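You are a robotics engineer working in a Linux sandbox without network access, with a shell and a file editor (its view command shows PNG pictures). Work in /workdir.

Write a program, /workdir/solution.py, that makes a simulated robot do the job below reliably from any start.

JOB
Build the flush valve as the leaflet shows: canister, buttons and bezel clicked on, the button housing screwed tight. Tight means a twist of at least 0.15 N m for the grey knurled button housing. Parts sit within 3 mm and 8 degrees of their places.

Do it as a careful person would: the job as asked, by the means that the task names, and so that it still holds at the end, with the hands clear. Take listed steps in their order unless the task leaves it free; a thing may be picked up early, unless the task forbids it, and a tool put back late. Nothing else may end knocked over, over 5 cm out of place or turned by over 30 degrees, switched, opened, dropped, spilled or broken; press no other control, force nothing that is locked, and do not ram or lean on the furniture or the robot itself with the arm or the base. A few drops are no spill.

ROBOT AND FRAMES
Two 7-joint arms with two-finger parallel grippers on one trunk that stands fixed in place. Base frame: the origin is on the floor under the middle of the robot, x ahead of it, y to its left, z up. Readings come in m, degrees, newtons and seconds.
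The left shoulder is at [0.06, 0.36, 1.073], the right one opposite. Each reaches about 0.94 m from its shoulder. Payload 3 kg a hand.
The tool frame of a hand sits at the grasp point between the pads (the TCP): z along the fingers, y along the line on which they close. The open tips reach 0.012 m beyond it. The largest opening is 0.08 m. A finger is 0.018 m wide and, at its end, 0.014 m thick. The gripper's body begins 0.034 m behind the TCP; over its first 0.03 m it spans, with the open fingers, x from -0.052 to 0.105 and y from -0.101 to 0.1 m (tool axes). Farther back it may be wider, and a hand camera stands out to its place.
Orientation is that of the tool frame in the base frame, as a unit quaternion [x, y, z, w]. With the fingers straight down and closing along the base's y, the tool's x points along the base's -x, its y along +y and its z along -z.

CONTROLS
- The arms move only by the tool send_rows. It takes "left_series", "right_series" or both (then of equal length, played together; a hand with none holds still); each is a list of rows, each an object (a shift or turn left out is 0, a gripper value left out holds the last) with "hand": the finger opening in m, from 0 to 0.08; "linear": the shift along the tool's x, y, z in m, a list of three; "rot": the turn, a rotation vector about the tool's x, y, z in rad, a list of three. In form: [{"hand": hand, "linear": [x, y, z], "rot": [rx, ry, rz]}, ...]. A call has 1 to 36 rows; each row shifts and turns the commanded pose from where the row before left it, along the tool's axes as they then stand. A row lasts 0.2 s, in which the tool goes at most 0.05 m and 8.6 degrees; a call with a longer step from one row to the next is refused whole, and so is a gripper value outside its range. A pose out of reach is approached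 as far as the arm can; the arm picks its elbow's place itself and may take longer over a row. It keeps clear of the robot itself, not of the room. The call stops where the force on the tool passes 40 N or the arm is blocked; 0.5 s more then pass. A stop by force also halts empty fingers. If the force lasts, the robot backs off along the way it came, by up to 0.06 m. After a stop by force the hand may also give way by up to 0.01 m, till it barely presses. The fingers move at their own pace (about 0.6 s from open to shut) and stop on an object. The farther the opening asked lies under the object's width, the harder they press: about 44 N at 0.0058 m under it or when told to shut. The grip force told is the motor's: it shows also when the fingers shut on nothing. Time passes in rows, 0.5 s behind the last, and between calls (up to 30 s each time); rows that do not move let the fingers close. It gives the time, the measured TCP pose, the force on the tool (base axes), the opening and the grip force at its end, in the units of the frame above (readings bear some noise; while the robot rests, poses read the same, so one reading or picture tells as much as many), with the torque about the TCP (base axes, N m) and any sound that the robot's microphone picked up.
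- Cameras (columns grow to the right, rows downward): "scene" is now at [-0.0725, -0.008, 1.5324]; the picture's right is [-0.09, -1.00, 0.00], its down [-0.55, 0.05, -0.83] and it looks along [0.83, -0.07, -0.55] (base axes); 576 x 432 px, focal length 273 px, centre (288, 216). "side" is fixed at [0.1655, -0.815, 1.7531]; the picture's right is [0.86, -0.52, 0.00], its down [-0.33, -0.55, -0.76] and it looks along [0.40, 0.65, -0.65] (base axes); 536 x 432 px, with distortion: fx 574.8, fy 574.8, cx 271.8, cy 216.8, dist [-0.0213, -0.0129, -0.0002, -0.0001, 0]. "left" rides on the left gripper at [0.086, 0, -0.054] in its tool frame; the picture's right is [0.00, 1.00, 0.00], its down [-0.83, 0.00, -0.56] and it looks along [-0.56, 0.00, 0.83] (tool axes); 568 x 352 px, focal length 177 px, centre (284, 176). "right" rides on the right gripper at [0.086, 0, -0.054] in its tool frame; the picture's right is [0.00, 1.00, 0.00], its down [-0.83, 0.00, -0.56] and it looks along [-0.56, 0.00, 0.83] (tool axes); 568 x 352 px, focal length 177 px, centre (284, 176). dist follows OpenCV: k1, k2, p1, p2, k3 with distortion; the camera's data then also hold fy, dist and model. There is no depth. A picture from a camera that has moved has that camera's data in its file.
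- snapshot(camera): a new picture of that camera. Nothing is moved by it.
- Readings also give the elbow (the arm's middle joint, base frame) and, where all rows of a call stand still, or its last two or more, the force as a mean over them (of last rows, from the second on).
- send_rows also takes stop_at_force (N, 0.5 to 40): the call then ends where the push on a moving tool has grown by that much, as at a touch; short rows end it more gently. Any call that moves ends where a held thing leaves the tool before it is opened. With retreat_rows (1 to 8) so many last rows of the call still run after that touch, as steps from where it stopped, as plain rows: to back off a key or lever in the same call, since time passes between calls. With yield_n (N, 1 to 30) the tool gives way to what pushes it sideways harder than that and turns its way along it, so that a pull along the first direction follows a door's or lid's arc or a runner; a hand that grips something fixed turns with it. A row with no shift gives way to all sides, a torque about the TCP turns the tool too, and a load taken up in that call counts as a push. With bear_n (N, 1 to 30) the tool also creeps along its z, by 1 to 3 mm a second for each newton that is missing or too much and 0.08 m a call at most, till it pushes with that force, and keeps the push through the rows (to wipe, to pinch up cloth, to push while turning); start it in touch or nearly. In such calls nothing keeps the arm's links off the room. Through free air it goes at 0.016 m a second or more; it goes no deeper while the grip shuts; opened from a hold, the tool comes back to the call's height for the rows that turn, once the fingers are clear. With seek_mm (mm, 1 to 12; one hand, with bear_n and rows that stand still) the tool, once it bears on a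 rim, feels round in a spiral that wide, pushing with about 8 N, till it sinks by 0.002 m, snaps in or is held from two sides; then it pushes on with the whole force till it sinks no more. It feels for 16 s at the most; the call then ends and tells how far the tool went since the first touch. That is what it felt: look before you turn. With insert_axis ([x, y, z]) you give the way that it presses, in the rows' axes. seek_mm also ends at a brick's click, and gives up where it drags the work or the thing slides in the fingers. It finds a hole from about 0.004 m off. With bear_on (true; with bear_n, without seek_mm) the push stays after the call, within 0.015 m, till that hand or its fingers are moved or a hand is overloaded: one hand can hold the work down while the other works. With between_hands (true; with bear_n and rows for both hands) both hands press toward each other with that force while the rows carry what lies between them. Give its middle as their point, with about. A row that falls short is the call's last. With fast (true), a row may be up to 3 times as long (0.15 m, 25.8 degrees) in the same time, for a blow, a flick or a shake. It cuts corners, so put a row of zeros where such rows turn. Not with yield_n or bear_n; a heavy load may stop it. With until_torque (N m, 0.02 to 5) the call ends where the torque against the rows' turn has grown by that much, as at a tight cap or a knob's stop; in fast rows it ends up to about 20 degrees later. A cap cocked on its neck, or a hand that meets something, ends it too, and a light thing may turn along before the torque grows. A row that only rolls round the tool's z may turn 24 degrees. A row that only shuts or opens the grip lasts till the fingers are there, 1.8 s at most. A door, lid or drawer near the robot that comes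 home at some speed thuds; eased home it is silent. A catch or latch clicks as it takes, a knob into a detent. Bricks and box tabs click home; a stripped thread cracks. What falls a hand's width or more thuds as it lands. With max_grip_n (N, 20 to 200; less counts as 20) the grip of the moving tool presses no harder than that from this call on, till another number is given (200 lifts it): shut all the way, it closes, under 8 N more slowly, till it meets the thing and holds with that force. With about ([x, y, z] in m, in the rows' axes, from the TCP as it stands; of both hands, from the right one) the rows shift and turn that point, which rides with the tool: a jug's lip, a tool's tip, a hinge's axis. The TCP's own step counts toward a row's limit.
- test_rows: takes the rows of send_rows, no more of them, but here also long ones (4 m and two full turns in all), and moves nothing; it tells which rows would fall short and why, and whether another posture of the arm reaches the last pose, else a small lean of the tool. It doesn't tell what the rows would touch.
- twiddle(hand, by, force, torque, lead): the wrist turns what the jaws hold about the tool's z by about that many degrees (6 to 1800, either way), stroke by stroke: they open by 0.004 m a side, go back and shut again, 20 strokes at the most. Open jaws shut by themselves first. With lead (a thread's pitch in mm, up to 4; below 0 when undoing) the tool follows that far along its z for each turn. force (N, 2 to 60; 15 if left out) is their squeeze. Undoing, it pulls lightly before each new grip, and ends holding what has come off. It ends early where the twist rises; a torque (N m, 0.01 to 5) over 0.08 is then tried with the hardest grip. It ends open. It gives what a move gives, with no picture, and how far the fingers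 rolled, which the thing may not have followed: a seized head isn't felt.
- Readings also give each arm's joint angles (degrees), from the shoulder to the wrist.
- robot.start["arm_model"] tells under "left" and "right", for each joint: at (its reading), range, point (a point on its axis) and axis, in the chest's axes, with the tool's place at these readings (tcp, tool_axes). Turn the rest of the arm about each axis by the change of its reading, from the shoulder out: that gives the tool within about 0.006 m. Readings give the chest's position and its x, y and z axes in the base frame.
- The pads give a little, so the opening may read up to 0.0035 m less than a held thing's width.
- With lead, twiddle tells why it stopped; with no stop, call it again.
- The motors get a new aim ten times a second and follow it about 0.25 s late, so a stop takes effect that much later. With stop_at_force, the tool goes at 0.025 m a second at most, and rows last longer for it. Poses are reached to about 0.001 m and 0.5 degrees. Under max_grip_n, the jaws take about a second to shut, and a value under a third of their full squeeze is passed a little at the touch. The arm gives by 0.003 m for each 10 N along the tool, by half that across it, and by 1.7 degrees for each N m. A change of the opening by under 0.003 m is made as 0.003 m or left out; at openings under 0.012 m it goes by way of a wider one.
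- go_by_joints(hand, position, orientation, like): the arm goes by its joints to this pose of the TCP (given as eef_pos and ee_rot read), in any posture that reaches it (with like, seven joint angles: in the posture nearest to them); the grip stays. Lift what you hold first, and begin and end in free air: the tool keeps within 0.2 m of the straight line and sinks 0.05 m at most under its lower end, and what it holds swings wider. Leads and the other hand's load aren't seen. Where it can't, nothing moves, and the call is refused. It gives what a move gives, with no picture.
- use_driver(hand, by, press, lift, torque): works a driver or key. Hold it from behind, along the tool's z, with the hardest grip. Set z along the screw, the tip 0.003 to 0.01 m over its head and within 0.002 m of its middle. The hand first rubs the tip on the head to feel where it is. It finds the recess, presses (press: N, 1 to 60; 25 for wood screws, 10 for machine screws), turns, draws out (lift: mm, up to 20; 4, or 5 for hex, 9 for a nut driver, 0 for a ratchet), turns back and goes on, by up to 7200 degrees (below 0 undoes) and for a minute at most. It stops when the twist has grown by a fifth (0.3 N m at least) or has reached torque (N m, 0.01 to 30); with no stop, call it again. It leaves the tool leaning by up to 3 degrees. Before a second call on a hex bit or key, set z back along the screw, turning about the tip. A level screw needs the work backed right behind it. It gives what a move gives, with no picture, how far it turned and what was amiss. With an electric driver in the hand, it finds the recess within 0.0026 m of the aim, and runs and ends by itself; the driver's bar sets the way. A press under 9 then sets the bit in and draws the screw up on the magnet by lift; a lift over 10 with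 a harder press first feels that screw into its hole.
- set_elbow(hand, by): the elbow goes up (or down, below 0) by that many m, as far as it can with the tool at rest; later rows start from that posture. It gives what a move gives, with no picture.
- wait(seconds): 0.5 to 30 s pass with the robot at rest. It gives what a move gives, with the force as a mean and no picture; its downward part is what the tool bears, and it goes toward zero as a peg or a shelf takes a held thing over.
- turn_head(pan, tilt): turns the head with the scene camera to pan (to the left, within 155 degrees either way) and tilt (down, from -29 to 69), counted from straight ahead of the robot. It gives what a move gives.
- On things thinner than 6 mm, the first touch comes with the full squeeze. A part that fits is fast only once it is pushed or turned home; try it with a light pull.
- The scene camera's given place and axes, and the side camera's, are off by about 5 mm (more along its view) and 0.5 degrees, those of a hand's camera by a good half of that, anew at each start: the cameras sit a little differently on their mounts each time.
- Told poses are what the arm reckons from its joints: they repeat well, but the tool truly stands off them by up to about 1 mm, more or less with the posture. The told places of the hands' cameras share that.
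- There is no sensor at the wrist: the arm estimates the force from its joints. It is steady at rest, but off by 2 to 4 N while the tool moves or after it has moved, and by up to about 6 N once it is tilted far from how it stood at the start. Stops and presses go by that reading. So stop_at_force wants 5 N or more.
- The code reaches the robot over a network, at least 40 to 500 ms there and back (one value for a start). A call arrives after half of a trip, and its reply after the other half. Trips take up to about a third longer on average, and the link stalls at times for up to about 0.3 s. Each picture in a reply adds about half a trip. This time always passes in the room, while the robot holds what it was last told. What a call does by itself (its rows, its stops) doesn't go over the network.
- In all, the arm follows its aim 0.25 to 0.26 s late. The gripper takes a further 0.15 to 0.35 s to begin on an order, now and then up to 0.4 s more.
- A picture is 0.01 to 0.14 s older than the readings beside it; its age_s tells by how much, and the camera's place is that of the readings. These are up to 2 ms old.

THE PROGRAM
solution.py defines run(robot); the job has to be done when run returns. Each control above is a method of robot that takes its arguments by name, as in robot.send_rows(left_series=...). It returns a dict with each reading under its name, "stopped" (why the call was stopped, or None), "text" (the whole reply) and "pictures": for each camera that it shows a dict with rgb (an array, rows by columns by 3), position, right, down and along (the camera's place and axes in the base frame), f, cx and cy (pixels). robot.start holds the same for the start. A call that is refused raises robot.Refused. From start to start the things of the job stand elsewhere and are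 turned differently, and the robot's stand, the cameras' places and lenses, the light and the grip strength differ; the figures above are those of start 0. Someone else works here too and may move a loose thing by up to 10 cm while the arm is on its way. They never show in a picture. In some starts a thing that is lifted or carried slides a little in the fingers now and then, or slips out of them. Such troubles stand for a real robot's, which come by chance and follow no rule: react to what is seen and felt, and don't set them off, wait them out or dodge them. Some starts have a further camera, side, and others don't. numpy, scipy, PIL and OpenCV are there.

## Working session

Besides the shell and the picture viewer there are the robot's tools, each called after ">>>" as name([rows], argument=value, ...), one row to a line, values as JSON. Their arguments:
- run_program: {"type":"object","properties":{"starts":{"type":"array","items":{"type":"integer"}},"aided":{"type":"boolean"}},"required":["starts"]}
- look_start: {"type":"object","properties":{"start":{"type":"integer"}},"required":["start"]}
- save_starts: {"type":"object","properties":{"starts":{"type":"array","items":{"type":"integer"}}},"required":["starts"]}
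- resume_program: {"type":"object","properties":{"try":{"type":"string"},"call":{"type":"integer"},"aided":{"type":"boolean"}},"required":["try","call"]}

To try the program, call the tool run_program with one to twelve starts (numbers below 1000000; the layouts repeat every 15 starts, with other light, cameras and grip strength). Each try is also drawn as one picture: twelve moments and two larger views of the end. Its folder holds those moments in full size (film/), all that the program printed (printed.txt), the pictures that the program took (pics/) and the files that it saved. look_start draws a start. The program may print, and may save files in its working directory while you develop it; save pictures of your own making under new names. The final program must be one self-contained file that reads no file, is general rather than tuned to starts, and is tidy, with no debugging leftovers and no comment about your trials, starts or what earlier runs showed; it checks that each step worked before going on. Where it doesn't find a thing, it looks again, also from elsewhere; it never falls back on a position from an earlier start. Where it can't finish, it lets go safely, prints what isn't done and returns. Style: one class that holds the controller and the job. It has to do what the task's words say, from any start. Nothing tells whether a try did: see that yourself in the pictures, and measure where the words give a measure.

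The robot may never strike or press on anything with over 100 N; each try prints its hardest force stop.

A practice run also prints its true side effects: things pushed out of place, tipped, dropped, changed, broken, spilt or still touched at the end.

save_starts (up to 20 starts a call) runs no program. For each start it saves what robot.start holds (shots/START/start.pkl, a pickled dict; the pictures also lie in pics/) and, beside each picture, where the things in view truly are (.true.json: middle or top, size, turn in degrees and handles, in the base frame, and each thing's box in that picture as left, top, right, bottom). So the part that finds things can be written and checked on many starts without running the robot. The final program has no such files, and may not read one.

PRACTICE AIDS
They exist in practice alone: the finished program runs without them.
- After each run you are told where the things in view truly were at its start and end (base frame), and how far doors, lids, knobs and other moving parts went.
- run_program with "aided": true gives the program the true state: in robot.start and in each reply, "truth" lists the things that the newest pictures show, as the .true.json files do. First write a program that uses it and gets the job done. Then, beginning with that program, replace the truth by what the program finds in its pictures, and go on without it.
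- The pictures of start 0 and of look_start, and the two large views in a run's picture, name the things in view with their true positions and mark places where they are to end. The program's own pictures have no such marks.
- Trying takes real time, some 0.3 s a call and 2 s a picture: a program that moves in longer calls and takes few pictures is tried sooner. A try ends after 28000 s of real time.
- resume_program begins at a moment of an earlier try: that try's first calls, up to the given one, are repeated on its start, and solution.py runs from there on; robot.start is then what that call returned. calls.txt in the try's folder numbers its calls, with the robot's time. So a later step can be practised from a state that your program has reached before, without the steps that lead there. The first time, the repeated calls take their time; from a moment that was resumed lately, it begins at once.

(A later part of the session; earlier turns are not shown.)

```bash
cd /workdir && cat src/b_search.py
```

```text
    # ------------------------------------------------------------------ finding

    def edge_field(self, view, plane):
        """The picture's edges laid on a level map, as doubled angles, and the weight of each cell."""
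        corner = apply(invert(self.camera(view)), plane[0, 0])
        lens = np.array([[view.f, 0, view.centre[0]], [0, view.f, view.centre[1]], [0, 0, 1]])
        warp = lens @ np.c_[self.camera(view)[:2, :3].T * CELL, corner]
        flat, strength, depth = (
            cv2.warpPerspective(layer, warp, plane.shape[1::-1], flags=cv2.INTER_LINEAR | cv2.WARP_INVERSE_MAP)
            for layer in (view.image, view.strength, view.depth))
        gx, gy = (cv2.Sobel(flat, -1, *order) for order in ((1, 0), (0, 1)))
        cosine, sine = (cv2.transform(layer, np.ones((1, 3))) for layer in (gx * gx - gy * gy, 2 * gx * gy))
        weight = self.nearness(view, plane) * cv2.erode(np.float32(depth > 1), None)
        strength *= weight / (np.hypot(cosine, sine) + 1e-6)
        return cosine * strength, sine * strength, weight

    def nearness(self, view, points):
        """A weight that falls off with the distance from the camera."""
        rays = np.float32(points - self.camera(view)[:3, 3])
        return np.clip((0.45 - np.sqrt(np.einsum('...i,...i', rays, rays))) / 0.2, 0, 1)

    def colours_at(self, views, points):
        """The log colours that the views show at rows of points, and their weights."""
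        logs = np.log([10 + cv2.remap(view.image, np.float32(self.project(view, points)), None, cv2.INTER_LINEAR)
                       for view in views])
        weights = np.array([self.nearness(view, points) * self.in_picture(view, points) for view in views])
        return logs @ np.float32([[1, 0, 1 / 3], [-1, -1, 1 / 3], [0, 1, 1 / 3]]), weights

    def circle_peaks(self, name, foot, views, ground):
        """The poses on the ground, raised by foot, at which the views show something like a part's top rims."""
        rims = np.array([c for c, shape in zip(CYLINDERS[name], SHAPES[name]) if 't' in shape[-1]])
        shares = np.sqrt(np.abs(rims[:, 2])) / np.sqrt(np.abs(rims[:, 2])).sum()
        yaws = np.arange(0, STEPS[name].symmetry or 1, 10)
        scores, seen = np.zeros((len(yaws), *ground.shape[:2]), np.float32), 0.5
        for view in views:
            fields, supports = {top: self.edge_field(view, ground + UP * (foot + top)) for top in set(rims[:, 4])}, []
            for (x, y, r, _, top), share in zip(rims, shares):
                support, weight = ring_support(fields[top], abs(r))
                supports.append(support * float(share))
                seen = seen + weight * share
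            for score, yaw in zip(scores, yaws):
                steps = -np.round(rims[:, :2] @ yawed(yaw)[:2, :2].T / CELL).astype(int)
                score += cv2.dilate(sum(np.roll(s, tuple(by), (1, 0)) for s, by in zip(supports, steps)), None)
        return [(score, pose(ground[i, j] + UP * foot, yawed(yaws[k])))
                for score, k, i, j in peaks_of(scores / seen, 100)]

    def line_peaks(self, name, foot, views, ground):
        """The poses on the ground, raised by foot, at which the views show something like a lying part."""
        axis = middle_of(name, lying_pose(name, UP * foot, 0))
        cosine, sine, weight = sum(np.array(self.edge_field(view, ground + axis)) for view in views)
        headings = np.arange(0, 360, 6)
        scores = np.array([cv2.filter2D(np.float32((cosine * np.cos(a) + sine * np.sin(a)) / (weight + 0.5)), -1,
                                        side_view(name, heading))
                           for heading, a in zip(headings, np.radians(2 * headings))])
        return [(score, lying_pose(name, ground[i, j] + UP * foot, headings[k]))
                for score, k, i, j in peaks_of(scores, 100)]

    def likeness(self, name, poses, views, middle):
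        """For each pose, how well the colours that the views show there suit the part, from 0 to 1."""
        colours, weights = self.colours_at(views, table_cells(middle, 0.25, 0.25)[::5, ::5])
        table = np.median(colours[weights > 0.2], axis=0)
        colours, weights = self.colours_at(views, np.array([apply(T, core_points(name)) for T in poses]))
        alike = np.exp(-(((colours - table - COLOURS[name]) / [0.45, 0.45, 1.0]) ** 2).sum(-1))
        return np.sqrt((alike * weights).sum((0, 2)) / (weights.sum((0, 2)) + 1))

    def search(self, name, views, middle, size, foot, lying=False):
        """Candidates (score, pose), the best first, for a part within size of a place and at that height."""
        peaks = (self.line_peaks if lying else self.circle_peaks)(name, foot, views, table_cells(middle, size, size))
        peaks = [(score, T) for score, T in peaks if self.leaflet_gap(middle_of(name, T)[None]) > 0.005]
        alike = self.likeness(name, [T for _, T in peaks], views, middle) if peaks else []
        return sorted(((score * share, T) for (score, T), share in zip(peaks, alike)), key=lambda peak: -peak[0])

    @staticmethod
    def assign(candidates):
        """The best poses for the parts at which none overlaps another."""
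        options = [(0.0, {})]
        for name, peaks in candidates.items():
            best = sorted((peak for peak in peaks if peak[0] > 0.15), key=lambda peak: -peak[0])[:8]
            options += [(total + score, {**chosen, name: T}) for total, chosen in options for score, T in best
                        if apart(name, T, chosen)]
            options = sorted(options, key=lambda option: -option[0])[:60]
        return options[0][1]

    def find_leaflet(self, views):
        """The middle of the leaflet's lower front edge, with x pointing behind it."""
        ground = table_cells((0.98, 0), 0.2, 0.5)
        cosine, sine, weight = sum(np.array(self.edge_field(view, ground)) for view in views)
        x, y = np.meshgrid(np.arange(-0.12, 0.121, CELL), np.arange(-0.22, 0.221, CELL))
        options = []
        for yaw in np.radians(np.arange(-30, 31, 1.5)):
            across, along = x * np.cos(yaw) + y * np.sin(yaw), y * np.cos(yaw) - x * np.sin(yaw)
            line = np.float32(np.exp(-(across / 0.004) ** 2) * (np.abs(along) < 0.21))
            field = (cosine * np.cos(2 * yaw) + sine * np.sin(2 * yaw)) / (weight + 0.3)
            support = cv2.filter2D(field, -1, line / line.sum(), borderType=cv2.BORDER_CONSTANT)
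            options.append((support.max(), pose(ground.reshape(-1, 3)[support.argmax()], turn(UP * yaw))))
        self.log('leaflet', max(o[0] for o in options))
        return max(options, key=lambda option: option[0])[1]

    def find_board(self):
        """The board's pose, from the parts that stand on it."""
        names = [name for name in ON_BOARD if name in self.world and self.world[name][2, 3] > TABLE + 0.004]
        if len(names) > 1:
            along, middle = np.polyfit([ON_BOARD[name][0] * MM for name in names],
                                       [self.world[name][:2, 3] for name in names], 1)
            self.world['board'] = pose([*middle, TABLE], turn(UP * np.arctan2(along[1], along[0])))

    def survey_views(self, hand, rise):
        """Pictures of this hand's half of the table, the wrist going round on two spots."""
        views = []
        for x, y, z, rolls in ((0.62, 0.28, 0.205, [0]), (0.67, 0.18, 0.18, [-180, -90, 0, 90]),
                               (0.76, 0.1, 0.19, [10]), (0.79, 0.27, 0.2, [90, 0, -90, -180])):
            p = np.array([x - rise, y * SENSE[hand], TABLE + z + rise])
            for roll in rolls:
                self.travel(hand, pose(p, hand_axes(bearing(hand, p) + SENSE[hand] * roll)), 0.08, rest=2)
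                views.append(self.snap(hand))
        self.park(hand)
        return views

    def survey(self, rise):
        """Looks over the whole table for the parts and trues up the cameras on them."""
        for hand in HANDS:
            self.park(hand)
        views = {hand: self.survey_views(hand, rise) for hand in HANDS}
        for windows in ((8, 8, 6, 6, 4, 4, 3, 2), (4, 3, 3, 2, 2, 1.5, 1.5)):
            self.leaflet = self.find_leaflet(views['left'] + views['right'])
            candidates = {name: [peak for hand in HANDS for peak in self.search(
                name, views[hand], HALF[hand], 0.29, ON_BOARD.get(name, (0, 0))[1] * MM)] for name in STEPS}
            self.world = self.assign(candidates)
            self.report(candidates, self.world)
            for hand in HANDS:
                near = [name for name, T in self.world.items() if T[1, 3] * SENSE[hand] > -0.05]
                self.calibrate(hand, views[hand], near, windows)
        self.find_board()

    def look_around(self, near):
        """Pictures from over a place, the wrist going round."""
        hand, other = sorted(HANDS, key=lambda hand: np.linalg.norm(near - SHOULDER[hand]))
        self.park(other)
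        p, views = np.array([np.clip(near[0] + 0.02, 0.55, 0.8), near[1], TABLE + 0.19]), []
        p[:2] += (SHOULDER[hand] - p)[:2] * max(1 - 0.74 / np.linalg.norm((SHOULDER[hand] - p)[:2]), 0)
        for roll in (0, 90, -90, -180):
            T = pose(p, hand_axes(bearing(hand, p) + SENSE[hand] * roll))
            while self.clearance(apply(T, self.bulk(hand, 0.08))) < 0.012 and T[2, 3] < TABLE + 0.24:
                T = shifted(T, UP * 0.01)
            self.travel(hand, T, 0.08, rest=2)
            views.append(self.snap(hand))
        return views

    def closest(self, views, place):
        """Of the views that show a place, the four nearest to it."""
        return sorted((view for view in views if self.in_picture(view, place[None])[0] and self.nearness(view, place) > 0.1),
                      key=lambda view: -self.nearness(view, place))[:4]

    def weigh(self, name, views, T):
        """Fits a part from a rough pose, and scores the outcome by its edges and its colour."""
        place, free = middle_of(name, T), askew(T)
        views = self.closest(views, place)
        if len(views) < 2:
            return Lead(0.0, place, {name: T})
        found, share = self.fit({name: T}, views, (6, 6, 0.3 + 3 * free, 8 * free, 8 * free, 12), (9, 6, 4, 3, 2, 1.5))
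        T = found[name] if free else pose([*found[name][:2, 3], T[2, 3]], yawed(yaw_of(found[name])))
        points = apply(T, hull_points(name))
        odds = (lowest(name, T) > TABLE - 0.003 and self.leaflet_gap(middle_of(name, T)[None]) > 0.005
                and (apart(name, T, self.world) or self.near_goal(name, T)))
        if leaning(name, T):
            odds *= 0.9 if self.clearance(np.vstack([points, (points + points[::-1]) / 2]), [name]) < 0.01 else 0.7
        return Lead(odds * share * self.likeness(name, [T], views, place)[0], middle_of(name, T), {name: T})

    def locate(self, name, views, middle, size):
        """The best lead that the views give to a part that stands, lies, leans or has fallen onto the valve."""
        def best(foot, lying):
            peaks = self.search(name, views, middle, size, foot * MM, lying)
            return [T for _, T in peaks if apart(name, T, self.world)][:3]

        if name in self.built:
            return self.locate_valve(views, middle, size)
        poses = [T for foot in {0, ON_BOARD.get(name, (0, 0))[1]} for T in best(foot, False)]
        if height_of(name) > 0.015:
            for T in best(0, True):
                poses += [T, lying_pose(name, middle_of(name, T) * [1, 1, 0] + UP * TABLE, heading_along(T) + 180)]
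        if name == list(STEPS)[len(self.built)]:
            poses += [shifted(self.goal(name), UP * z) for z in np.linspace(0, min(STEPS[name].entry, 12), 3) * MM]
        leads = [self.weigh(name, views, T) for T in poses] + [Lead(0.0, middle, {name: pose(middle)})]
        for trial in range(200):
            leads.sort(key=lambda lead: -lead.score)
            if leads[0].score > SURE:
                break
            k = trial % min(len(leads), 6 - trial // 40)
            lead = self.weigh(name, views, jolted(name, leads[k].poses[name], self.dice))
            while lead.score > leads[k].score:
                leads[k], lead = lead, self.weigh(name, views, lead.poses[name])
        self.log('   leads', trial, *['%.2f %s;' % (l.score, ps(l.poses[name])) for l in leads[:3]])
        return max(leads, key=lambda lead: lead.score)

    def locate_valve(self, views, middle, size):
        """The best lead that the views give to the valve, shifted or turned as a whole."""
        seat, leads = self.world['seat'], []
        places = [pose(seat[:3, 3], yawed(by) @ seat[:3, :3]) for by in range(-36, 13, 12)]
        for _, T in self.search('seat', views, middle, size, 0)[:4]:
            places += [T, pose(T[:3, 3], seat[:3, :3])]
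        for T in places:
            found, share = self.fit({name: T @ invert(seat) @ self.world[name] for name in self.built},
                                    self.closest(views, T[:3, 3] + UP * 0.03), (5, 5, 0, 0, 0, 8), (8, 5, 3, 2, 1.5, 1.5))
            leads.append(Lead(share, found['seat'][:3, 3], found))
        return max(leads, key=lambda lead: lead.score)

    def review(self, name, near):
        """Looks round a place for a part, and for its neighbours that have gone too. Returns the lead to the part."""
        views = self.look_around(near)
        gone = {other: T for other, T in self.world.items() if other in STEPS and other not in self.built
                and np.linalg.norm((T[:3, 3] - near)[:2]) < 0.14 and self.weigh(other, views, T).score < 0.35}
        for other in gone:
            del self.world[other]
        for other, T in gone.items():
            lead = self.locate(other, views, T[:3, 3], 0.12)
            self.log('note neighbour', other, '%.2f' % lead.score, lead.place * 1000)
            self.world.update(lead.poses if lead.score > LIKELY else {other: T})
        if set(gone) & set(ON_BOARD):
            self.find_board()
        return self.locate(name, views, near, 0.17)

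    def find_again(self, name, near):
        """Looks for a part round about where it was last, and then wherever a look over the table points to."""
        for hand in (None, *sorted(HANDS, key=lambda hand: np.linalg.norm(near - SHOULDER[hand]))):
            if hand:
                self.park(HANDS[hand == 'left'])
                near = self.locate(name, self.survey_views(hand, 0.04), HALF[hand], 0.29).place
            for _ in range(2):
                lead = self.review(name, near)
                if lead.score > LIKELY - 0.025 * self.attempt:
                    return self.world.update(lead.poses)
                near, before = lead.place, near
                if np.linalg.norm((near - before)[:2]) < 0.04:
                    break
        raise Trouble(f'the {name} is not to be found')
```

```bash
cd /workdir && sed -n 1,260p src/c_job.py
```

```text
    # ------------------------------------------------------------------ planning

    def goal(self, name):
        """Where a part is to go, judging by the part that takes it."""
        step = STEPS[name]
        mate = self.world[step.mate]
        yaw = yaw_of(mate)
        if step.mate == 'canister':
            along = self.world['pipe'][:3, 3] + self.world['pipe'][:3, 2] * 0.11 - mate[:3, 3]
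            yaw = np.degrees(np.arctan2(along[1], along[0])) + THREAD_TURN * (name == 'housing')
        return pose(mate[:3, 3], yawed(yaw)) @ pose(np.array(step.place) * MM)

    def near_goal(self, name, T):
        """Whether a part stands in its place or on the way down to it."""
        return STEPS[name].mate in self.built and np.linalg.norm((T - self.goal(name))[:2, 3]) < 0.003 and not toppled(T)

    def on_valve(self, name):
        """The target of putting a part in its place: its poses, the way in, and how far it may be let fall."""
        step = STEPS[name]
        slack = 0 if step.click or name == 'housing' else max(step.entry - 8, 0) * MM
        poses = [self.goal(name) @ pose(np.zeros(3), yawed(by)) for by in range(0, 360, step.symmetry or 10)]
        return SimpleNamespace(poses=poses, entry=step.entry * MM, slack=slack, final=True)

    def on_table(self, name):
        """The targets of setting a part down on a free spot: standing, or else lying with its foot to the back."""
        room = {tuple(p): self.clearance(p[None], [name])
                for p in grid(np.arange(0.6, 0.77, 0.02), np.arange(-0.3, 0.31, 0.02), [TABLE])}
        spots = []
        for p in np.array(sorted(room, key=lambda p: 0.05 * (p[0] + abs(p[1])) - min(room[p], 0.08))):
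            if room[tuple(p)] > radius_of(name) + 0.012 and all(np.linalg.norm(p - q) > 0.07 for q in spots):
                spots.append(p)
        standing = [pose(p, yawed(by)) for p in spots[:4] for by in range(0, 360, 15)]
        lying = [lying_pose(name, p, by) for p in spots[:6] for by in range(150, 211, 15)]
        lying = [T for T in lying if self.clearance(apply(T, hull_points(name)), [name]) > 0.012]
        slack = 0.02 if height_of(name) < 2.5 * radius_of(name) else 0.003
        return [SimpleNamespace(poses=poses, entry=0.0, slack=slack, final=False) for poses in (standing, lying)]

    def rate(self, hand, T, points, skip, rise, slack=0.0):
        """How good a tool pose is (below 0: no good), and how far within slack it must be raised to be free."""
        roll, lean = wrist_roll(hand, T), 180 - tilt_of(T)
        if lean > 80 or abs(roll + 45) > 150 or (arm := posture(hand, T)).spare < 0.01:
            return -1.0, 0.0
        reach = min(arm.spare, spare_reach(hand, shifted(T, UP * rise))) - 0.01
        if reach < 0 or (arm.bend > 20 and (arm.twist > 95 or abs(roll + wrap(arm.roll - roll) + 45) > 150)):
            return -1.0, 0.0
        aside = np.degrees(np.arcsin(np.prod(np.sin(np.radians([arm.twist, arm.bend])))))
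        points = np.vstack([apply(T, points), arm.wrist + grid([-0.05, 0.05], [-0.05, 0.05], [-0.07])])
        raised = max(TABLE + 0.001 - points[:, 2].min(), 0)
        while raised <= slack and (gap := self.clearance(points + UP * raised, [skip]) - 0.002) < 0:
            raised += max(-gap, 0.001)
        if raised > slack:
            return -1.0, 0.0
        return (3 + min(gap / 0.02, 1) + min(reach / 0.03, 1) - abs(roll) / 900 * (1 + min(lean, 20) / 5)
                - (lean + aside) / 100 - raised / 0.05), raised

    def standing_grips(self, hand, name):
        """Widths and tool poses to take a part that stands, in groups that hold a round part alike."""
        step, T = STEPS[name], self.world[name]
        first, stride = (0, 180) if name == 'brace' else (bearing(hand, T[:3, 3]) - yaw_of(T), 10)
        for pitch in range(-50, 76, 5):
            tips = 0.012 * np.cos(np.radians(pitch)) + 0.009 * abs(np.sin(np.radians(pitch)))
            height = max(step.grip * MM, step.floor * MM + tips + 0.0025, TABLE - T[2, 3] + tips + 0.0015)
            yield step.width * MM, [T @ pose(UP * height, hand_axes(first + by, pitch)) for by in range(0, 360, stride)]

    def lying_grips(self, hand, name):
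        """The same for a part that lies: across it or, if it is short, end to end or askew.

        A part too thin for the middle of the pads is taken by their lower corner."""
        T, length = self.world[name], height_of(name)
        holds = [(2 * max(r for _, _, r, foot, top in CYLINDERS[name] if foot <= height <= top), height, 0)
                 for height in np.linspace(0.006, length - 0.004, 9 if length > 0.05 else 5)]
        if length < 0.05:
            girth = 2 * radius_of(name)
            holds += [(length, length / 2, 90)] + [(width + 0.3 * other, length / 2, across + skew) for skew in (-22, 22)
                                                   for width, other, across in ((girth, length, 0), (length, girth, 90))]
        for (width, height, across), pitch, flip in product(holds, range(-50, 31, 5), (0, 180)):
            group, shut, fingers = [], gripper_points(width + 0.005), gripper_points(width + PLAY)[:108]
            for side in (0, -10, 10, -20, 20) if width > 0.02 and not across else (0,):
                R = turn(T[:3, 2] * np.radians(side)) @ hand_axes(heading_along(T) + across + flip, pitch)
                corner = R @ [0.009 * np.sign(pitch), 0, 0.012]
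                for part in (0, 0.2, 0.4, 0.6, 0.7, 0.8):
                    P = pose(apply(T, UP * height) - part * corner, R)
                    tips = apply(P, fingers)
                    if (spare_reach(hand, P) > 0 and tips[:, 2].min() > TABLE + 0.0012
                            and not touches(name, apply(invert(T) @ P, shut), 0.002)
                            and self.clearance(tips, [name]) > 0.002):
                        group.append(P)
                        break
            yield width, group

    def best_place(self, hand, held, target):
        """The best way to bring a part that is held like this to the target, or None."""
        points, plans = gripper_points(held.width + PLAY), []
        for goal in (goal for goal in target.poses if toppled(goal) or abs(held.pose[1, 2]) < 0.15):
            place = goal @ invert(held.pose)
            score, drop = self.rate(hand, place, points, held.name, target.entry + 0.02, target.slack)
            if score > 0:
                plans.append(SimpleNamespace(score=score - abs(held.pose[1, 2] * held.pose[1, :2]).sum() * 3, hand=hand,
                                             width=held.width, goal=goal, place=place, drop=drop, final=target.final))
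        return max(plans, key=lambda plan: plan.score, default=None)

    def plan(self, name, targets):
        """The best hand and tool poses to take a part where it is and to bring it to the first target possible."""
        T, picks = self.world[name], []
        for hand in HANDS:
            for width, group in (self.lying_grips if toppled(T) else self.standing_grips)(hand, name):
                points = gripper_points(width + PLAY)
                rated = [(self.rate(hand, P, points, name, 0.05)[0], P) for P in group]
                rated = sorted(((score + self.dice.uniform(0, 0.2 * self.attempt), hand, width, P)
                                for score, P in rated if score > 0), key=lambda pick: -pick[0])
                picks += rated if STEPS[name].symmetry and not toppled(T) else rated[:1]
        for target in targets:
            best = None
            for score, hand, width, P in sorted(picks, key=lambda pick: -pick[0]):
                if best and score + 5 < best.score:
                    break
                plan = self.best_place(hand, SimpleNamespace(name=name, pose=invert(P) @ T, width=width), target)
                if plan and (not best or score + plan.score > best.score):
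                    best, plan.pick, plan.score = plan, P, score + plan.score
            if best:
                return best
        raise self.missing(name, f'no arm can take the {name} where it is')

    # ------------------------------------------------------------------ measuring

    def look(self, hand, hover, opening=None):
        """Pictures from both sides of the hover pose, where there is room, and then from that pose."""
        views = []
        first = np.sign(hover[:3, 1] @ (self.aimed(hand) - hover)[:3, 3]) or 1
        for side in (first, -first):
            for shift, rise in ((0.045, 0.01), (0.03, 0.01), (0.045, 0.04), (0.03, 0.04)):
                T = shifted(hover, hover[:3, 1] * side * shift + UP * rise)
                if spare_reach(hand, T) > 0.006 and self.clearance(apply(T, self.bulk(hand, opening))) > 0.008:
                    self.travel(hand, T, opening, rest=2)
                    views.append(self.snap(hand))
                    break
        self.travel(hand, hover, opening, rest=2)
        return views + [self.snap(hand)]

    def measure(self, guesses, views, spread, least):
        """Measures things that stand as one, from the best guess; their known height trues up the camera.

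        Tells whether at least that share of their edges was found."""
        guess, (found, share) = max(((guess, self.fit(guess, views, spread)) for guess in guesses), key=lambda g: g[1][1])
        if share >= least:
            name, hand = next(iter(found)), views[0].hand
            sink = UP * (middle_of(name, guess[name]) - middle_of(name, found[name]))[2]
            sink *= abs(sink[2]) < 0.0025
            self.world.update({name: shifted(T, sink) for name, T in found.items()})
            self.mount[hand] = shifted(self.mount[hand], sink @ views[0].tool[:3, :3])
        return share >= least

    def measure_loose(self, name, views):
        before = self.world[name]
        peaks = [] if askew(before) else self.search(name, views, before[:3, 3], 0.06, before[2, 3] - TABLE)[:2]
        others = [T for score, T in peaks
                  if score > 0.2 and apart(name, T, self.world) and np.linalg.norm((T - before)[:3, 3]) > 0.002]
        lean = 1.5 if askew(before) or name in ('pipe', 'green rod', 'blue rod') else 0
        if not self.measure([{name: T} for T in [before] + others], views, (3, 3, 1, lean, lean, 10),
                            max(0.48 - 0.04 * self.attempt, 0.36)):
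            raise self.missing(name, f'the {name} is not where it was')

    def measure_valve(self, mate, views):
        """Measures the valve as a whole, and then the part of it that matters now."""
        valve = {name: self.world[name] for name in self.built}
        if not self.measure([valve], views, (3, 3, 1, 0, 0, 4), 0.42):
            lead = self.locate_valve(views, valve['seat'][:3, 3], 0.13)
            if not self.measure([lead.poses], views, (3, 3, 1, 0, 0, 4), max(0.42 - 0.04 * self.attempt, 0.3)):
                raise self.missing('seat', 'the valve is not where it was')
        names = self.built[self.built.index(mate):] if mate == 'housing' else [mate]
        if names != self.built:
            self.world.update(self.refit(names, views, 12 * (mate == 'housing')))

    def refit(self, names, views, doubt):
        """The poses of some parts of the valve, which may have turned about its axis by that many degrees."""
        parts, axis = {name: self.world[name] for name in names}, self.world['seat'][:3, 3]
        fits = {by: self.fit(spun(parts, axis, by), views, (1, 1, 0.5, 0, 0, 3), windows=(3, 2, 1.5, 1.5))
                for by in range(-doubt, doubt + 1, 6)}
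        return fits[max(fits, key=lambda by: fits[by][1] - 0.002 * abs(by))][0]

    def measure_held(self, hand, views, doubtful):
        """Measures how the part sits in the fingers, where it may have slid down or swung round."""
        held = self.held[hand]
        found, share = self.fit({held.name: held.pose}, views, (0.6, 1, 0.5, 0.5, 0.7, 0.7), in_hand=True)
        if share < 0.62 or doubtful:
            down = -views[-1].tool[2, :3]
            for slide, swing in product((0, 0.004, 0.008), np.radians((0, -7, 7, -14, 14))):
                guess = pose(down * slide, turn([0, swing, 0])) @ held.pose
                other, more = self.fit({held.name: guess}, views, (2, 1, 2, 1, 4, 1), in_hand=True)
                if more > share + 0.06:
                    found, share = other, more
        if share < 0.3:
            raise Trouble(f'the {held.name} does not sit in the fingers as it should')
        held.pose = found[held.name]

    # ------------------------------------------------------------------ handling

    def settle(self, hand, goal, point):
        """Comes down on the goal, and again until a point that rides with the tool is well over its mark."""
        for attempt in range(4):
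            self.go(hand, *[shifted(goal, UP * 0.005)][:attempt], goal, step=0.005, rest=2)
            miss = apply(self.tool(hand), point) - apply(goal, point)
            self.log('   settle', miss * 1000)
            if np.linalg.norm(miss[:2]) < (0.3 + 0.1 * attempt) * MM:
                break

    def grasp(self, hand, name, pick, width):
        """Looks at a part from close by and shuts the fingers on it."""
        before = self.world[name]
        grip = invert(before) @ pick
        hover = shifted(pick, UP * (apply(before, hull_points(name))[:, 2].max() + 0.028 - pick[2, 3]))
        self.park(HANDS[hand == 'left'])
        views = self.look(hand, hover, width + PLAY)
        if name in self.built:
            self.measure_valve(name, views)
        else:
            self.measure_loose(name, views)
        if not STEPS[name].symmetry and not toppled(before):
            self.world[name] = self.world[name] @ pose(np.zeros(3), yawed(yaw_of(before) - yaw_of(self.world[name])))
        if difference(self.world[name] @ grip, pick) > 0.025:
            raise Trouble(f'the {name} has been moved')
        pick = self.world[name] @ grip
        self.go(hand, shifted(pick, UP * (hover[2, 3] - pick[2, 3] - 0.008)), rest=0)
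        if self.move(hand, shifted(pick, UP * 0.004), step=0.005, rest=0, stop_at_force=12):
            raise self.missing(name, f'the fingers met something on their way down to the {name}')
        self.settle(hand, pick, np.zeros(3))
        self.set_fingers(hand, 0)
        self.log('grip', self.opening(hand) * 1000, self.reading[hand + '_grasp_force'], self.reading[hand + '_contact_force'])
        if not -(0.014 if toppled(before) else 0.004) < self.opening(hand) - width < 0.002 or self.opening(hand) < 0.006:
            raise self.missing(name, f'the fingers did not shut on the {name}')
        inside = invert(self.tool(hand)) @ self.world.pop(name)
        inside[1, 3] = -inside[1, :3] @ grip[:3, 3]
        self.held[hand] = SimpleNamespace(name=name, pose=inside, width=self.opening(hand) + 0.001)

    def release(self, hand):
        """Opens the fingers and draws them up clear of everything under them."""
        held, self.held[hand] = self.held[hand], None
        self.world[held.name] = self.tool(hand) @ held.pose
        self.set_fingers(hand, held.width + PLAY)
        rise = 0.02
        while rise < 0.15 and self.clearance(apply(shifted(self.aimed(hand), UP * rise), self.bulk(hand, 0))) < 0.012:
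            rise += 0.005
        self.go(hand, shifted(self.aimed(hand), UP * rise), step=0.015, rest=2)

    def let_down(self, hand, depth):
        """Lowers the held part by that much, or until it rests on something, and lets go of it."""
        self.move(hand, shifted(self.aimed(hand), -UP * depth), step=0.002, stop_at_force=7)
        self.release(hand)

    def set_down(self, plan):
        """Puts the held part on its spot of the table."""
        hand, name = plan.hand, self.held[plan.hand].name
        self.travel(hand, shifted(plan.goal @ invert(self.held[hand].pose), UP * (plan.drop + 0.006)))
        self.let_down(hand, 0.006 if plan.drop else 0.009)
        self.world[name] = plan.goal

    def carrying_pose(self, plan, goal, rise):
        """The tool pose that has the held part upright, this far over the goal."""
        held = self.held[plan.hand]
```

```bash
cd /workdir && sed -n 260,501p src/c_job.py; cat src/dev.py src/x4.py src/x7.py
```

```text
        held = self.held[plan.hand]
        yaw, symmetry = yaw_of(plan.place @ held.pose), STEPS[held.name].symmetry
        if symmetry:
            yaw += wrap(yaw_of(goal) - yaw, symmetry)
        return pose(goal[:3, 3] + UP * rise, yawed(yaw)) @ invert(held.pose)

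    def level(self, hand, goal):
        """How far the held part's foot is over the goal."""
        return (self.tool(hand) @ self.held[hand].pose)[2, 3] - goal[2, 3]

    def insert(self, name, plan):
        """Threads the held part on: until it clicks, or as far as its place or as the fingers can follow it."""
        hand, step, snaps = plan.hand, STEPS[name], self.snaps
        over = step.entry * MM + 0.012
        for round_ in range(3):
            hover = self.carrying_pose(plan, self.goal(name), over)
            views = self.look(hand, hover)
            self.measure_valve(step.mate, views)
            self.measure_held(hand, views, round_ + self.attempt > 0)
            goal, level = self.goal(name), step.entry * MM
            if difference(hover, self.carrying_pose(plan, goal, over)) > 0.012:
                plan = self.best_place(hand, self.held[hand], self.on_valve(name))
                self.log('note replanned', bool(plan))
                if not plan:
                    break
                continue
            for k, nudge in enumerate(NUDGES):
                line = shifted(goal, nudge)
                self.settle(hand, self.carrying_pose(plan, line, level + 0.0025), self.held[hand].pose[:3, 3])
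                end = plan.drop or -0.003
                stopped = self.move(hand, self.carrying_pose(plan, line, max(level - 0.007, end)),
                                    step=step.push / 6000, stop_at_force=step.push)
                self.log('entry', bool(stopped), *self.state_of(hand, goal))
                if not stopped and level - 0.007 > end:
                    self.move(hand, self.carrying_pose(plan, line, end), step=0.003, stop_at_force=step.push)
                    self.log('down', '', *self.state_of(hand, goal))
                level = self.level(hand, goal)
                if step.click and level < 0.003 and self.snaps == snaps:
                    self.press(hand, step.click + 3 * k)
                if self.snaps > snaps if step.click else level < plan.drop + 0.003:
                    return
            self.go(hand, self.carrying_pose(plan, goal, over), step=0.01)
        raise Trouble(f'the {name} does not go on')

    def press(self, hand, force):
        """Presses the held part down, slanting inward by as much as the arm bends outward."""
        inward = yawed(bearing(hand, self.aimed(hand)[:3, 3])) @ [-0.1, 0, -1]
        self.move(hand, shifted(self.aimed(hand), inward * 0.025), step=0.002, stop_at_force=min(force, 34))
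        self.log('click', force, self.reading[hand + '_contact_force'])

    def twist(self, hand, degrees, press, **options):
        """Turns the held housing clockwise while pressing on it, giving way to what pushes the tool sideways."""
        T, count = self.tool(hand), int(np.ceil(abs(degrees) / 8))
        bend = yawed(bearing(hand, T[:3, 3]))[:, 0] * (press - self.push(hand)) * 0.055 * MM
        give = np.array(self.reading[hand + '_contact_force']) * [0.08, 0.08, 0] * MM
        rows = [{'rot': [0, 0, float(np.radians(degrees / count))]} for _ in range(count)] + [{}] * 3
        rows[0]['linear'] = ((give - bend) @ T[:3, :3]).tolist()
        self.call('send_rows', **{hand + '_series': rows}, bear_n=press, **options)
        self.aim[hand] = shifted(self.read_pose(hand), -UP * self.push(hand) * 0.55 * MM)
        self.turned += heading_of(hand, T) - heading_of(hand, self.tool(hand))
        self.log('twist %.0f' % degrees, (self.tool(hand) - T)[:3, 3] * 1000, 'roll %.0f turned %.0f' % (wrist_roll(hand, self.tool(hand)), self.turned),
                 self.reading[hand + '_contact_force'], self.reading[hand + '_moment'])
        return self.reading[hand + '_moment'][2]

    def let_go(self, hand):
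        """Takes the push off a part of the valve and releases it."""
        for _ in range(3):
            if self.push(hand) > 4:
                T = self.tool(hand)
                self.aim[hand] = shifted(self.read_pose(hand), -UP * self.push(hand) * 0.55 * MM)
                self.move(hand, T, rest=2)
        self.release(hand)

    def take_top(self, name, roll):
        """Takes the valve's top part from straight above, with the last joint at about that roll. Returns the hand."""
        step = STEPS[name]
        p = apply(self.world[name], UP * max(step.grip, step.floor + 14.5) * MM)
        hand = min(HANDS, key=lambda hand: max(np.linalg.norm((p - SHOULDER[hand])[:2]), 0.77))
        self.grasp(hand, name, pose(p, hand_axes(bearing(hand, p) + SENSE[hand] * roll[hand])), step.width * MM)
        return hand

    # ------------------------------------------------------------------ the job

    def draw_seat_near(self):
        """Shifts the seat a little if one of the arms would have to stretch over it."""
        def stretch(T, which=max):
            return which(np.linalg.norm((T[:3, 3] - SHOULDER[hand])[:2]) for hand in HANDS)

        def room(T):
            others = np.array([W[:2, 3] for name, W in self.world.items() if name not in self.built])
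            return min(np.linalg.norm(others - apply(T, [x, 0, 0])[:2], axis=1).min() for x in (0, 0.058))

        seat = self.world['seat']
        if self.home is not None and stretch(seat, min) < 0.78:
            return
        limit = max(0.04, stretch(seat, min) - 0.765)
        places = [shifted(seat, by * limit) for by in grid(np.arange(-8, 1), np.arange(-8, 9), [0]) / 8
                  if np.linalg.norm(by) <= 1]
        places = [T for T in places if room(T) >= min(room(seat), 0.078) and self.clearance(
            apply(T, hull_points('seat')) * [1, 1, 0] + UP * TABLE, self.built) > 0.015]
        best = min(places + [seat], key=lambda T: max(stretch(T), 0.755) + 0.1 * np.linalg.norm(T - seat))
        if stretch(seat) > 0.775 and stretch(seat) - stretch(best) > 0.01:
            plan = self.plan('seat', [SimpleNamespace(poses=[best], entry=0.0, slack=0.0, final=False)])
            self.log('===== seat', plan.hand, (best - seat)[:3, 3] * 1000)
            self.grasp(plan.hand, 'seat', plan.pick, plan.width)
            self.go(plan.hand, shifted(self.aimed(plan.hand), UP * 0.005), step=0.003)
            self.set_down(plan)
            self.world.update({name: self.goal(name) for name in self.built[1:]})
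        self.home = best

    def in_place(self, name):
        return not toppled(self.world[name]) and np.linalg.norm((self.world[name] - self.goal(name))[:3, 3]) < 0.003

    def check(self, hand, name, drop):
        """Makes sure by eye that a part has come down to its place from where it was let go."""
        goal = self.goal(name)
        for rise in (0, 0.02):
            views = self.look(hand, shifted(self.aimed(hand), UP * rise)) if rise else [self.snap(hand)]
            found, share = max((self.fit({name: shifted(goal, UP * z)}, views, (1, 1, 1.5, 2, 2, 3))
                                for z in np.arange(0, drop + 0.001, 0.007)), key=lambda outcome: outcome[1])
            self.world.update(found)
            self.tr(name)
            if share > 0.42 and self.in_place(name) and self.likeness(name, [found[name]], views, goal[:3, 3])[0] > 0.25:
                return
        raise self.missing(name, f'the {name} has not ended in its place')

    def put_on(self, name):
        """Brings a part to its place or, where that cannot be, to a better spot. Tells whether it is in place."""
        step = STEPS[name]
        loose = not step.click and name != 'housing'
        if len(self.built) < 3:
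            self.draw_seat_near()
        if not (loose and self.in_place(name)):
            direct = not (step.symmetry and toppled(self.world[name]))
            plan = self.plan(name, [self.on_valve(name)] * direct + self.on_table(name))
            hand = plan.hand
            self.log('=====', name, hand, 'pitch %.0f %.0f rolls %.0f %.0f drop %.0f' % (180 - tilt_of(plan.pick), 180 - tilt_of(plan.place), wrist_roll(hand, plan.pick), wrist_roll(hand, plan.place), plan.drop * 1000), '' if plan.final else 'to table')
            self.grasp(hand, name, plan.pick, plan.width)
            self.go(hand, shifted(self.aimed(hand), UP * 0.04), step=0.015)
            self.mishap(hand, name)
            if not plan.final:
                self.set_down(plan)
                return False
            self.insert(name, plan)
            if not loose:
                self.built.append(name)
                return True
            self.release(hand)
            self.check(hand, name, plan.drop)
        self.world[name] = self.goal(name)
        self.built.append(name)
        return True

    def holding(self):
        return next((hand for hand in HANDS if self.held[hand]), None)

    def screw(self, name):
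        """Runs the housing down its thread and twists it until the valve, pressed on the table, turns along.

        Then it turns the clamped stack back by as much as the brace has been dragged round."""
        hand, yaw, twists = self.holding(), yaw_of(self.world['seat']), []
        while len(twists) < 6 or np.mean(twists[-6:-2]) < max(TIGHT, np.median(twists[:4]) + 0.15):
            if self.turned > THREAD_TURN + 400:
                raise Trouble('the housing does not get tight')
            room = 145 + SENSE[hand] * (wrist_roll(hand, self.tool(hand)) + 45) if hand else 0
            closing = self.turned > THREAD_TURN - 28
            if room < (70 if closing and not twists else 10) or tilt_of(self.tool(hand)) < 178 or len(twists) > 21:
                if hand:
                    self.let_go(hand)
                hand = self.take_top(name, {'left': 100, 'right': -190})
                self.tr('housing', 'canister', 'seat')
                if twists and wrap(yaw - yaw_of(self.world['seat'])) > 12:
                    break
                twists = twists[:4]
            elif not closing:
                self.twist(hand, min(room, 100, THREAD_TURN - 23 - self.turned), 8, until_torque=0.45)
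            else:
                twists.append(self.twist(hand, 2.5 if self.turned > THREAD_TURN - 3 else 4, 28))
        self.log('turned', self.turned)
        self.tr('housing', 'canister', 'brace', 'seat')
        self.twist(hand, -BRACE_PLAY - 1, 28)
        self.let_go(hand)
        self.tr('housing', 'canister', 'brace', 'seat')
        self.world[name] = pose(self.goal(name)[:3, 3] - UP * THREAD_LENGTH, yawed(yaw_of(self.world[name])))
        return True

    def press_home(self, name):
        """Lets go of the part put on last, and presses it again if a click has been heard to come undone."""
        def fast():
            return self.snaps - self.pops >= sum(STEPS[part].click > 0 for part in self.built)

        if hand := self.holding():
            self.let_go(hand)
            self.world[name] = self.goal(name)
        if not fast():
            plan = self.plan(name, [SimpleNamespace(poses=[self.world[name]], entry=0.0, slack=0.0, final=True)])
            self.log('===== again', name, plan.hand)
            self.grasp(plan.hand, name, plan.pick, plan.width)
            self.press(plan.hand, 20 + 5 * self.attempt)
            self.let_go(plan.hand)
        return fast()

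    def put_away(self, hand):
        """Sets the held part down on a free spot or, with no way to one, right where it is."""
        held = self.held[hand]
        plans = (self.best_place(hand, held, target) for target in self.on_table(held.name))
        with suppress(Trouble, StopIteration):
            self.set_down(next(filter(None, plans)))
        if self.held[hand]:
            self.let_down(hand, apply(self.aimed(hand), self.bulk(hand))[:, 2].min() - TABLE + 0.003)
            raise self.missing(held.name, f'there was no free spot for the {held.name}')

    def free_hands(self):
        """Lets go of whatever the hands hold, in its place or on the table, and draws them up."""
        for hand, held in self.held.items():
            if held:
                (self.let_go if held.name in self.built else self.put_away)(hand)
            elif self.opening(hand) > 0.003 and self.reading[hand + '_grasp_force'] > 5:
                self.set_fingers(hand, self.opening(hand) + PLAY)
            if self.aimed(hand)[2, 3] < TABLE + 0.17:
                self.move(hand, shifted(self.aimed(hand), UP * (TABLE + 0.175 - self.aimed(hand)[2, 3])))

    def persist(self, action, name):
        """Does one step until it has worked; after any trouble, frees the hands and finds what is missing."""
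        troubled = False
        for self.attempt in range(8):
            try:
                if troubled:
                    self.free_hands()
                for part in [part for part in ('seat', name) if part in self.lost]:
                    self.find_again(part, self.lost[part])
                    self.tr(part)
                    self.log('note found', part, ps(self.world[part]))
                    self.lost.pop(part, None)
                if action(name):
                    return
            except Trouble as trouble:
                troubled = True
                print(f'{name}: {trouble}')
                self.log('note', trouble)
                self.checkpoint('trouble')
        raise Trouble(f'giving up on the {name}')

# ---------------------------------------------------------------- development harness
import pickle, time, zlib, base64, traceback
np.set_printoptions(precision=2, suppress=True, linewidth=170)
NAMES={'valve seat':'seat','red seal washer':'washer','black piston tube':'tube','yellow float':'float','steel weight ring':'ring','white overflow pipe':'pipe','orange pipe brace':'brace','blue push rod':'blue rod','green push rod':'green rod','blue valve canister':'canister','grey knurled button housing':'housing','large flush button':'large button','small flush button':'small button','chrome button bezel':'bezel','valve parts board':'board'}
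def true_poses(truth):
    out={}
    for t in truth or []:
        if t['name'] in NAMES:
            n=NAMES[t['name']]; R=yawed(t['yaw']); p=np.array([*t['centre'][:2],t['foot_top_z'][0]])
            if n=='seat': p-=R@[0.015,0,0]
            if t.get('tilt',0)>20: p=np.array(t['centre']); R=R@turn([0,np.radians(t['tilt']),0])
            out[n]=pose(p,R)
    return out
def ps(T): return '%s yaw %.1f tilt %.1f'%(np.round(T[:3,3]*1000,1),heading_along(T) if toppled(T) else yaw_of(T),tilt_of(T))
class Dev(ValveBuilder):
    def __init__(s,robot):
        s.topple={}; s.ncall=0; s.trace=[]; s.tiles=[]; s.truth={}; s.views=[]
        super().__init__(robot); s.truth.update(true_poses(robot.start.get('truth')))
    def log(s,*a):
        with open('log.txt','a') as f: print('[%d %.0fs]'%(s.ncall,s.reading['clock']),*a,file=f)
    def state_of(self, hand, goal):
        T = self.tool(hand) @ self.held[hand].pose
        return (T[:3, 3] - goal[:3, 3]) * 1000, '%.2f' % tilt_of(T), self.reading[hand + '_contact_force'], self.opening(hand) * 1000
    def mishap(s,hand,name):
        """practice only: has the fingers open during the next carry"""
        if name in s.topple: s.drop_at=s.topple.pop(name)
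    def call(s,control,**kw):
        key=next((k for k in kw if k.endswith('_series')),None)
        if key and getattr(s,'drop_at',None) is not None:
            hand=key[:-7]; rows=kw[key]; k=int(s.drop_at*len(rows)); s.drop_at=None; held=s.held[hand]
            rows=[dict(r) for r in rows[:k+4]]; rows[max(k-1,0)]['hand']=min(held.width+.02,.08); s.held[hand]=None
            super().call(control,**{key:rows}); s.aim[hand]=s.read_pose(hand); s.world[held.name]=s.tool(hand)@held.pose
            raise s.missing(held.name,'the %s was let fall'%held.name)
        return super().call(control,**kw)
    def note(s,control,kw,rep):
        s.ncall+=1
        new=true_poses(rep.get('truth')); busy=[h.name for h in s.held.values() if h]+s.built
        for n,T in new.items():
            if n in s.truth and n not in busy and np.linalg.norm((T-s.truth[n])[:3,3])>.004: s.log('note moved',n,(T-s.truth[n])[:3,3]*1000,'yaw %.0f'%wrap(yaw_of(T)-yaw_of(s.truth[n])))
        s.truth.update(new)
        s.trace.append((s.ncall,control,{k:(v if 'series' not in k else len(v)) for k,v in kw.items()},rep['text'],rep.get('truth')))
        known=('stops so far','left_mean force','right_mean force','stopped','text','clock','truth','pictures','taken','chest position','chest axes','head pan, tilt')
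        extra={k:v for k,v in rep.items() if k not in known and not any(k.endswith(e) for e in('_eef_pos','_ee_rot','_contact_force','_moment','_gripper_width','_grasp_force','_joint angles','_elbow',"z of"))}
        extra={k:v for k,v in extra.items() if not k.startswith('stopped')}
        if extra or rep['stopped']: s.log('  >>',(rep['stopped'] or '')[:70],extra or '')
    def snap(s,hand):
        v=super().snap(hand); v.n=s.ncall
        s.views.append(dict(n=v.n,hand=hand,tool=v.tool,f=v.f,opening=s.opening(hand),centre=v.centre,mount=s.mount[hand].copy(),world=dict(s.world),held=None if not s.held[hand] else (s.held[hand].name,s.held[hand].pose.copy()),truth=dict(s.truth)))
        return v
    def fit(s,things,views,spread,*a,**kw):
        out=super().fit(things,views,spread,*a,**kw)
        s.trace.append((s.ncall,'fit',dict(things=things,views=[v.n for v in views],spread=spread,a=a,kw=kw,out=out,world=dict(s.world),mount=dict(s.mount),held={h:x and (x.name,x.pose.copy()) for h,x in s.held.items()}),'',None))
        n=list(things)[0]; A,B=things[n],out[0][n]
        s.log('    fit',list(things),'H' if kw.get('in_hand') else '',len(views),'d',(B-A)[:3,3]*1000,'r',np.degrees(Rotation.from_matrix(B[:3,:3]@A[:3,:3].T).as_rotvec()),'share %.2f'%out[1])
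        return out
    def state(s): return {k:getattr(s,k) for k in('aim','offset','mount','held','world','leaflet','built','truth','snaps','pops','ncall','lost','home','turned','topple')}
    def checkpoint(s,tag):
        pickle.dump(s.state(),open('state_%d.pkl'%s.ncall,'wb')); s.log('== checkpoint',tag)
    def restore(s,blob):
        S=[pickle.loads(base64.b64decode(x)) for x in blob]
        S=min(S,key=lambda S:sum(difference(S['aim'][h],s.read_pose(h)) for h in HANDS))
        for k,v in S.items(): setattr(s,k,v)
        if 'clicks' in S: s.snaps=S['clicks']
    def dump(s):
        pickle.dump(dict(trace=s.trace,views=s.views),open('trace.pkl','wb'))
    def report(s,C,found):
        out=[]
        for n in STEPS:
            c=sorted(C[n],key=lambda o:-o[0])
            if not c: continue
            if n not in found: out.append(n[:4]+' MISSING %.0f'%(100*c[0][0])); continue
            sc=[x for x,T in c if T is found[n]][0]; riv=[x for x,T in c if np.linalg.norm((T-found[n])[:2,3])>.012 and apart(n,T,found)]
            err=np.linalg.norm((found[n]-s.truth[n])[:3,3])*1000 if n in s.truth else -1
            out.append('%s %.0f/%.0f'%(n[:4],100*sc,100*(riv or [0])[0])+(' ERR%.0f'%err if err>6 else ''))
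        s.log('found',*out)
    def tr(s,*names):
        s.log('truth',*['%s %s;'%(n,ps(s.truth[n])) for n in names if n in s.truth])
TOPPLE=['tube','tube','canister','pipe','green rod','blue rod','small button','large button','float','bezel','housing']; NTOP=0
def run(robot):
    b=Dev(robot)
    try:
        if 'BLOB' in globals():
            b.restore(BLOB)
            if b.lost or any(b.held.values()): b.free_hands()
        else:
            rng=np.random.default_rng(int(robot.start['pictures']['scene']['rgb'].sum()))
            b.topple={str(n):rng.uniform(0,.7) for n in rng.permutation(TOPPLE)[:NTOP]}; b.log('topple',b.topple)
            b.survey(0); b.built=['seat']
            b.log('leaflet',ps(b.leaflet)); b.log('err',*['%s %.1f'%(n[:4],1000*np.linalg.norm((T-b.truth[n])[:3,3])) for n,T in b.world.items() if n in b.truth])
            b.checkpoint('survey')
        b.topple.update(globals().get('MORE',{}))
        for name in list(STEPS)[len(b.built):]:
            b.persist(b.put_on,name)
            if name=='housing': b.checkpoint('screw'); b.persist(b.screw,name)
            if name in('housing','bezel'): b.persist(b.press_home,name)
            b.checkpoint(name)
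        for hand in HANDS: b.park(hand)
        print('done',b.reading['clock'],b.clicks)
    except Exception:
        b.log(traceback.format_exc()); print(traceback.format_exc()[-100:])
    b.dump()
def run(robot):
    b=Dev(robot)
    try:
        b.restore(BLOB); b.built.append('bezel'); b.snaps,b.pops=4,1; hand='right'
        def show(tag): b.log(tag,b.read_pose(hand)[:3,3]*1000,b.reading['right_contact_force'],b.reading['right_moment'],'|',*['%s %s %.0f'%(n[:3],np.round(b.truth[n][:3,3]*1000),yaw_of(b.truth[n])) for n in('seat','canister','brace','pipe')])
        def centre(z):
            T=b.tool(hand); d=b.truth['seat'][:3,3]-T[:3,3]; d[2]=z-T[2,3]
            G=pose(T[:3,3]+d,hand_axes(heading_of(hand,T)))
            b.settle(hand,G,np.zeros(3)); show('centred'); return G
        def down(G,f):
            b.move(hand,shifted(G,UP*(.917-G[2,3])),step=.002,stop_at_force=10); show('down')
            b.press(hand,f); show('press')
        G=centre(.925); down(G,34)
        if b.snaps==4:
            G=centre(.925); G=pose(G[:3,3],yawed(10)@G[:3,:3]); b.go(hand,G); show('undragged'); G=centre(.925); down(G,30)
        if b.snaps==4:
            G=centre(.945); G=centre(.925); down(G,30)
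        if b.snaps==4:
            b.let_go(hand); show('released'); b.set_fingers(hand,0); b.set_fingers(hand,0)
            G=centre(.955); b.move(hand,shifted(G,-UP*.012),step=.002,stop_at_force=6); show('touch'); b.press(hand,32); show('poke')
            b.move(hand,G)
        else: b.let_go(hand)
        show('end')
        print('done',b.reading['clock'],b.snaps,b.pops)
    except Exception:
        b.log(traceback.format_exc()); print(traceback.format_exc()[-100:])
    b.dump()
```

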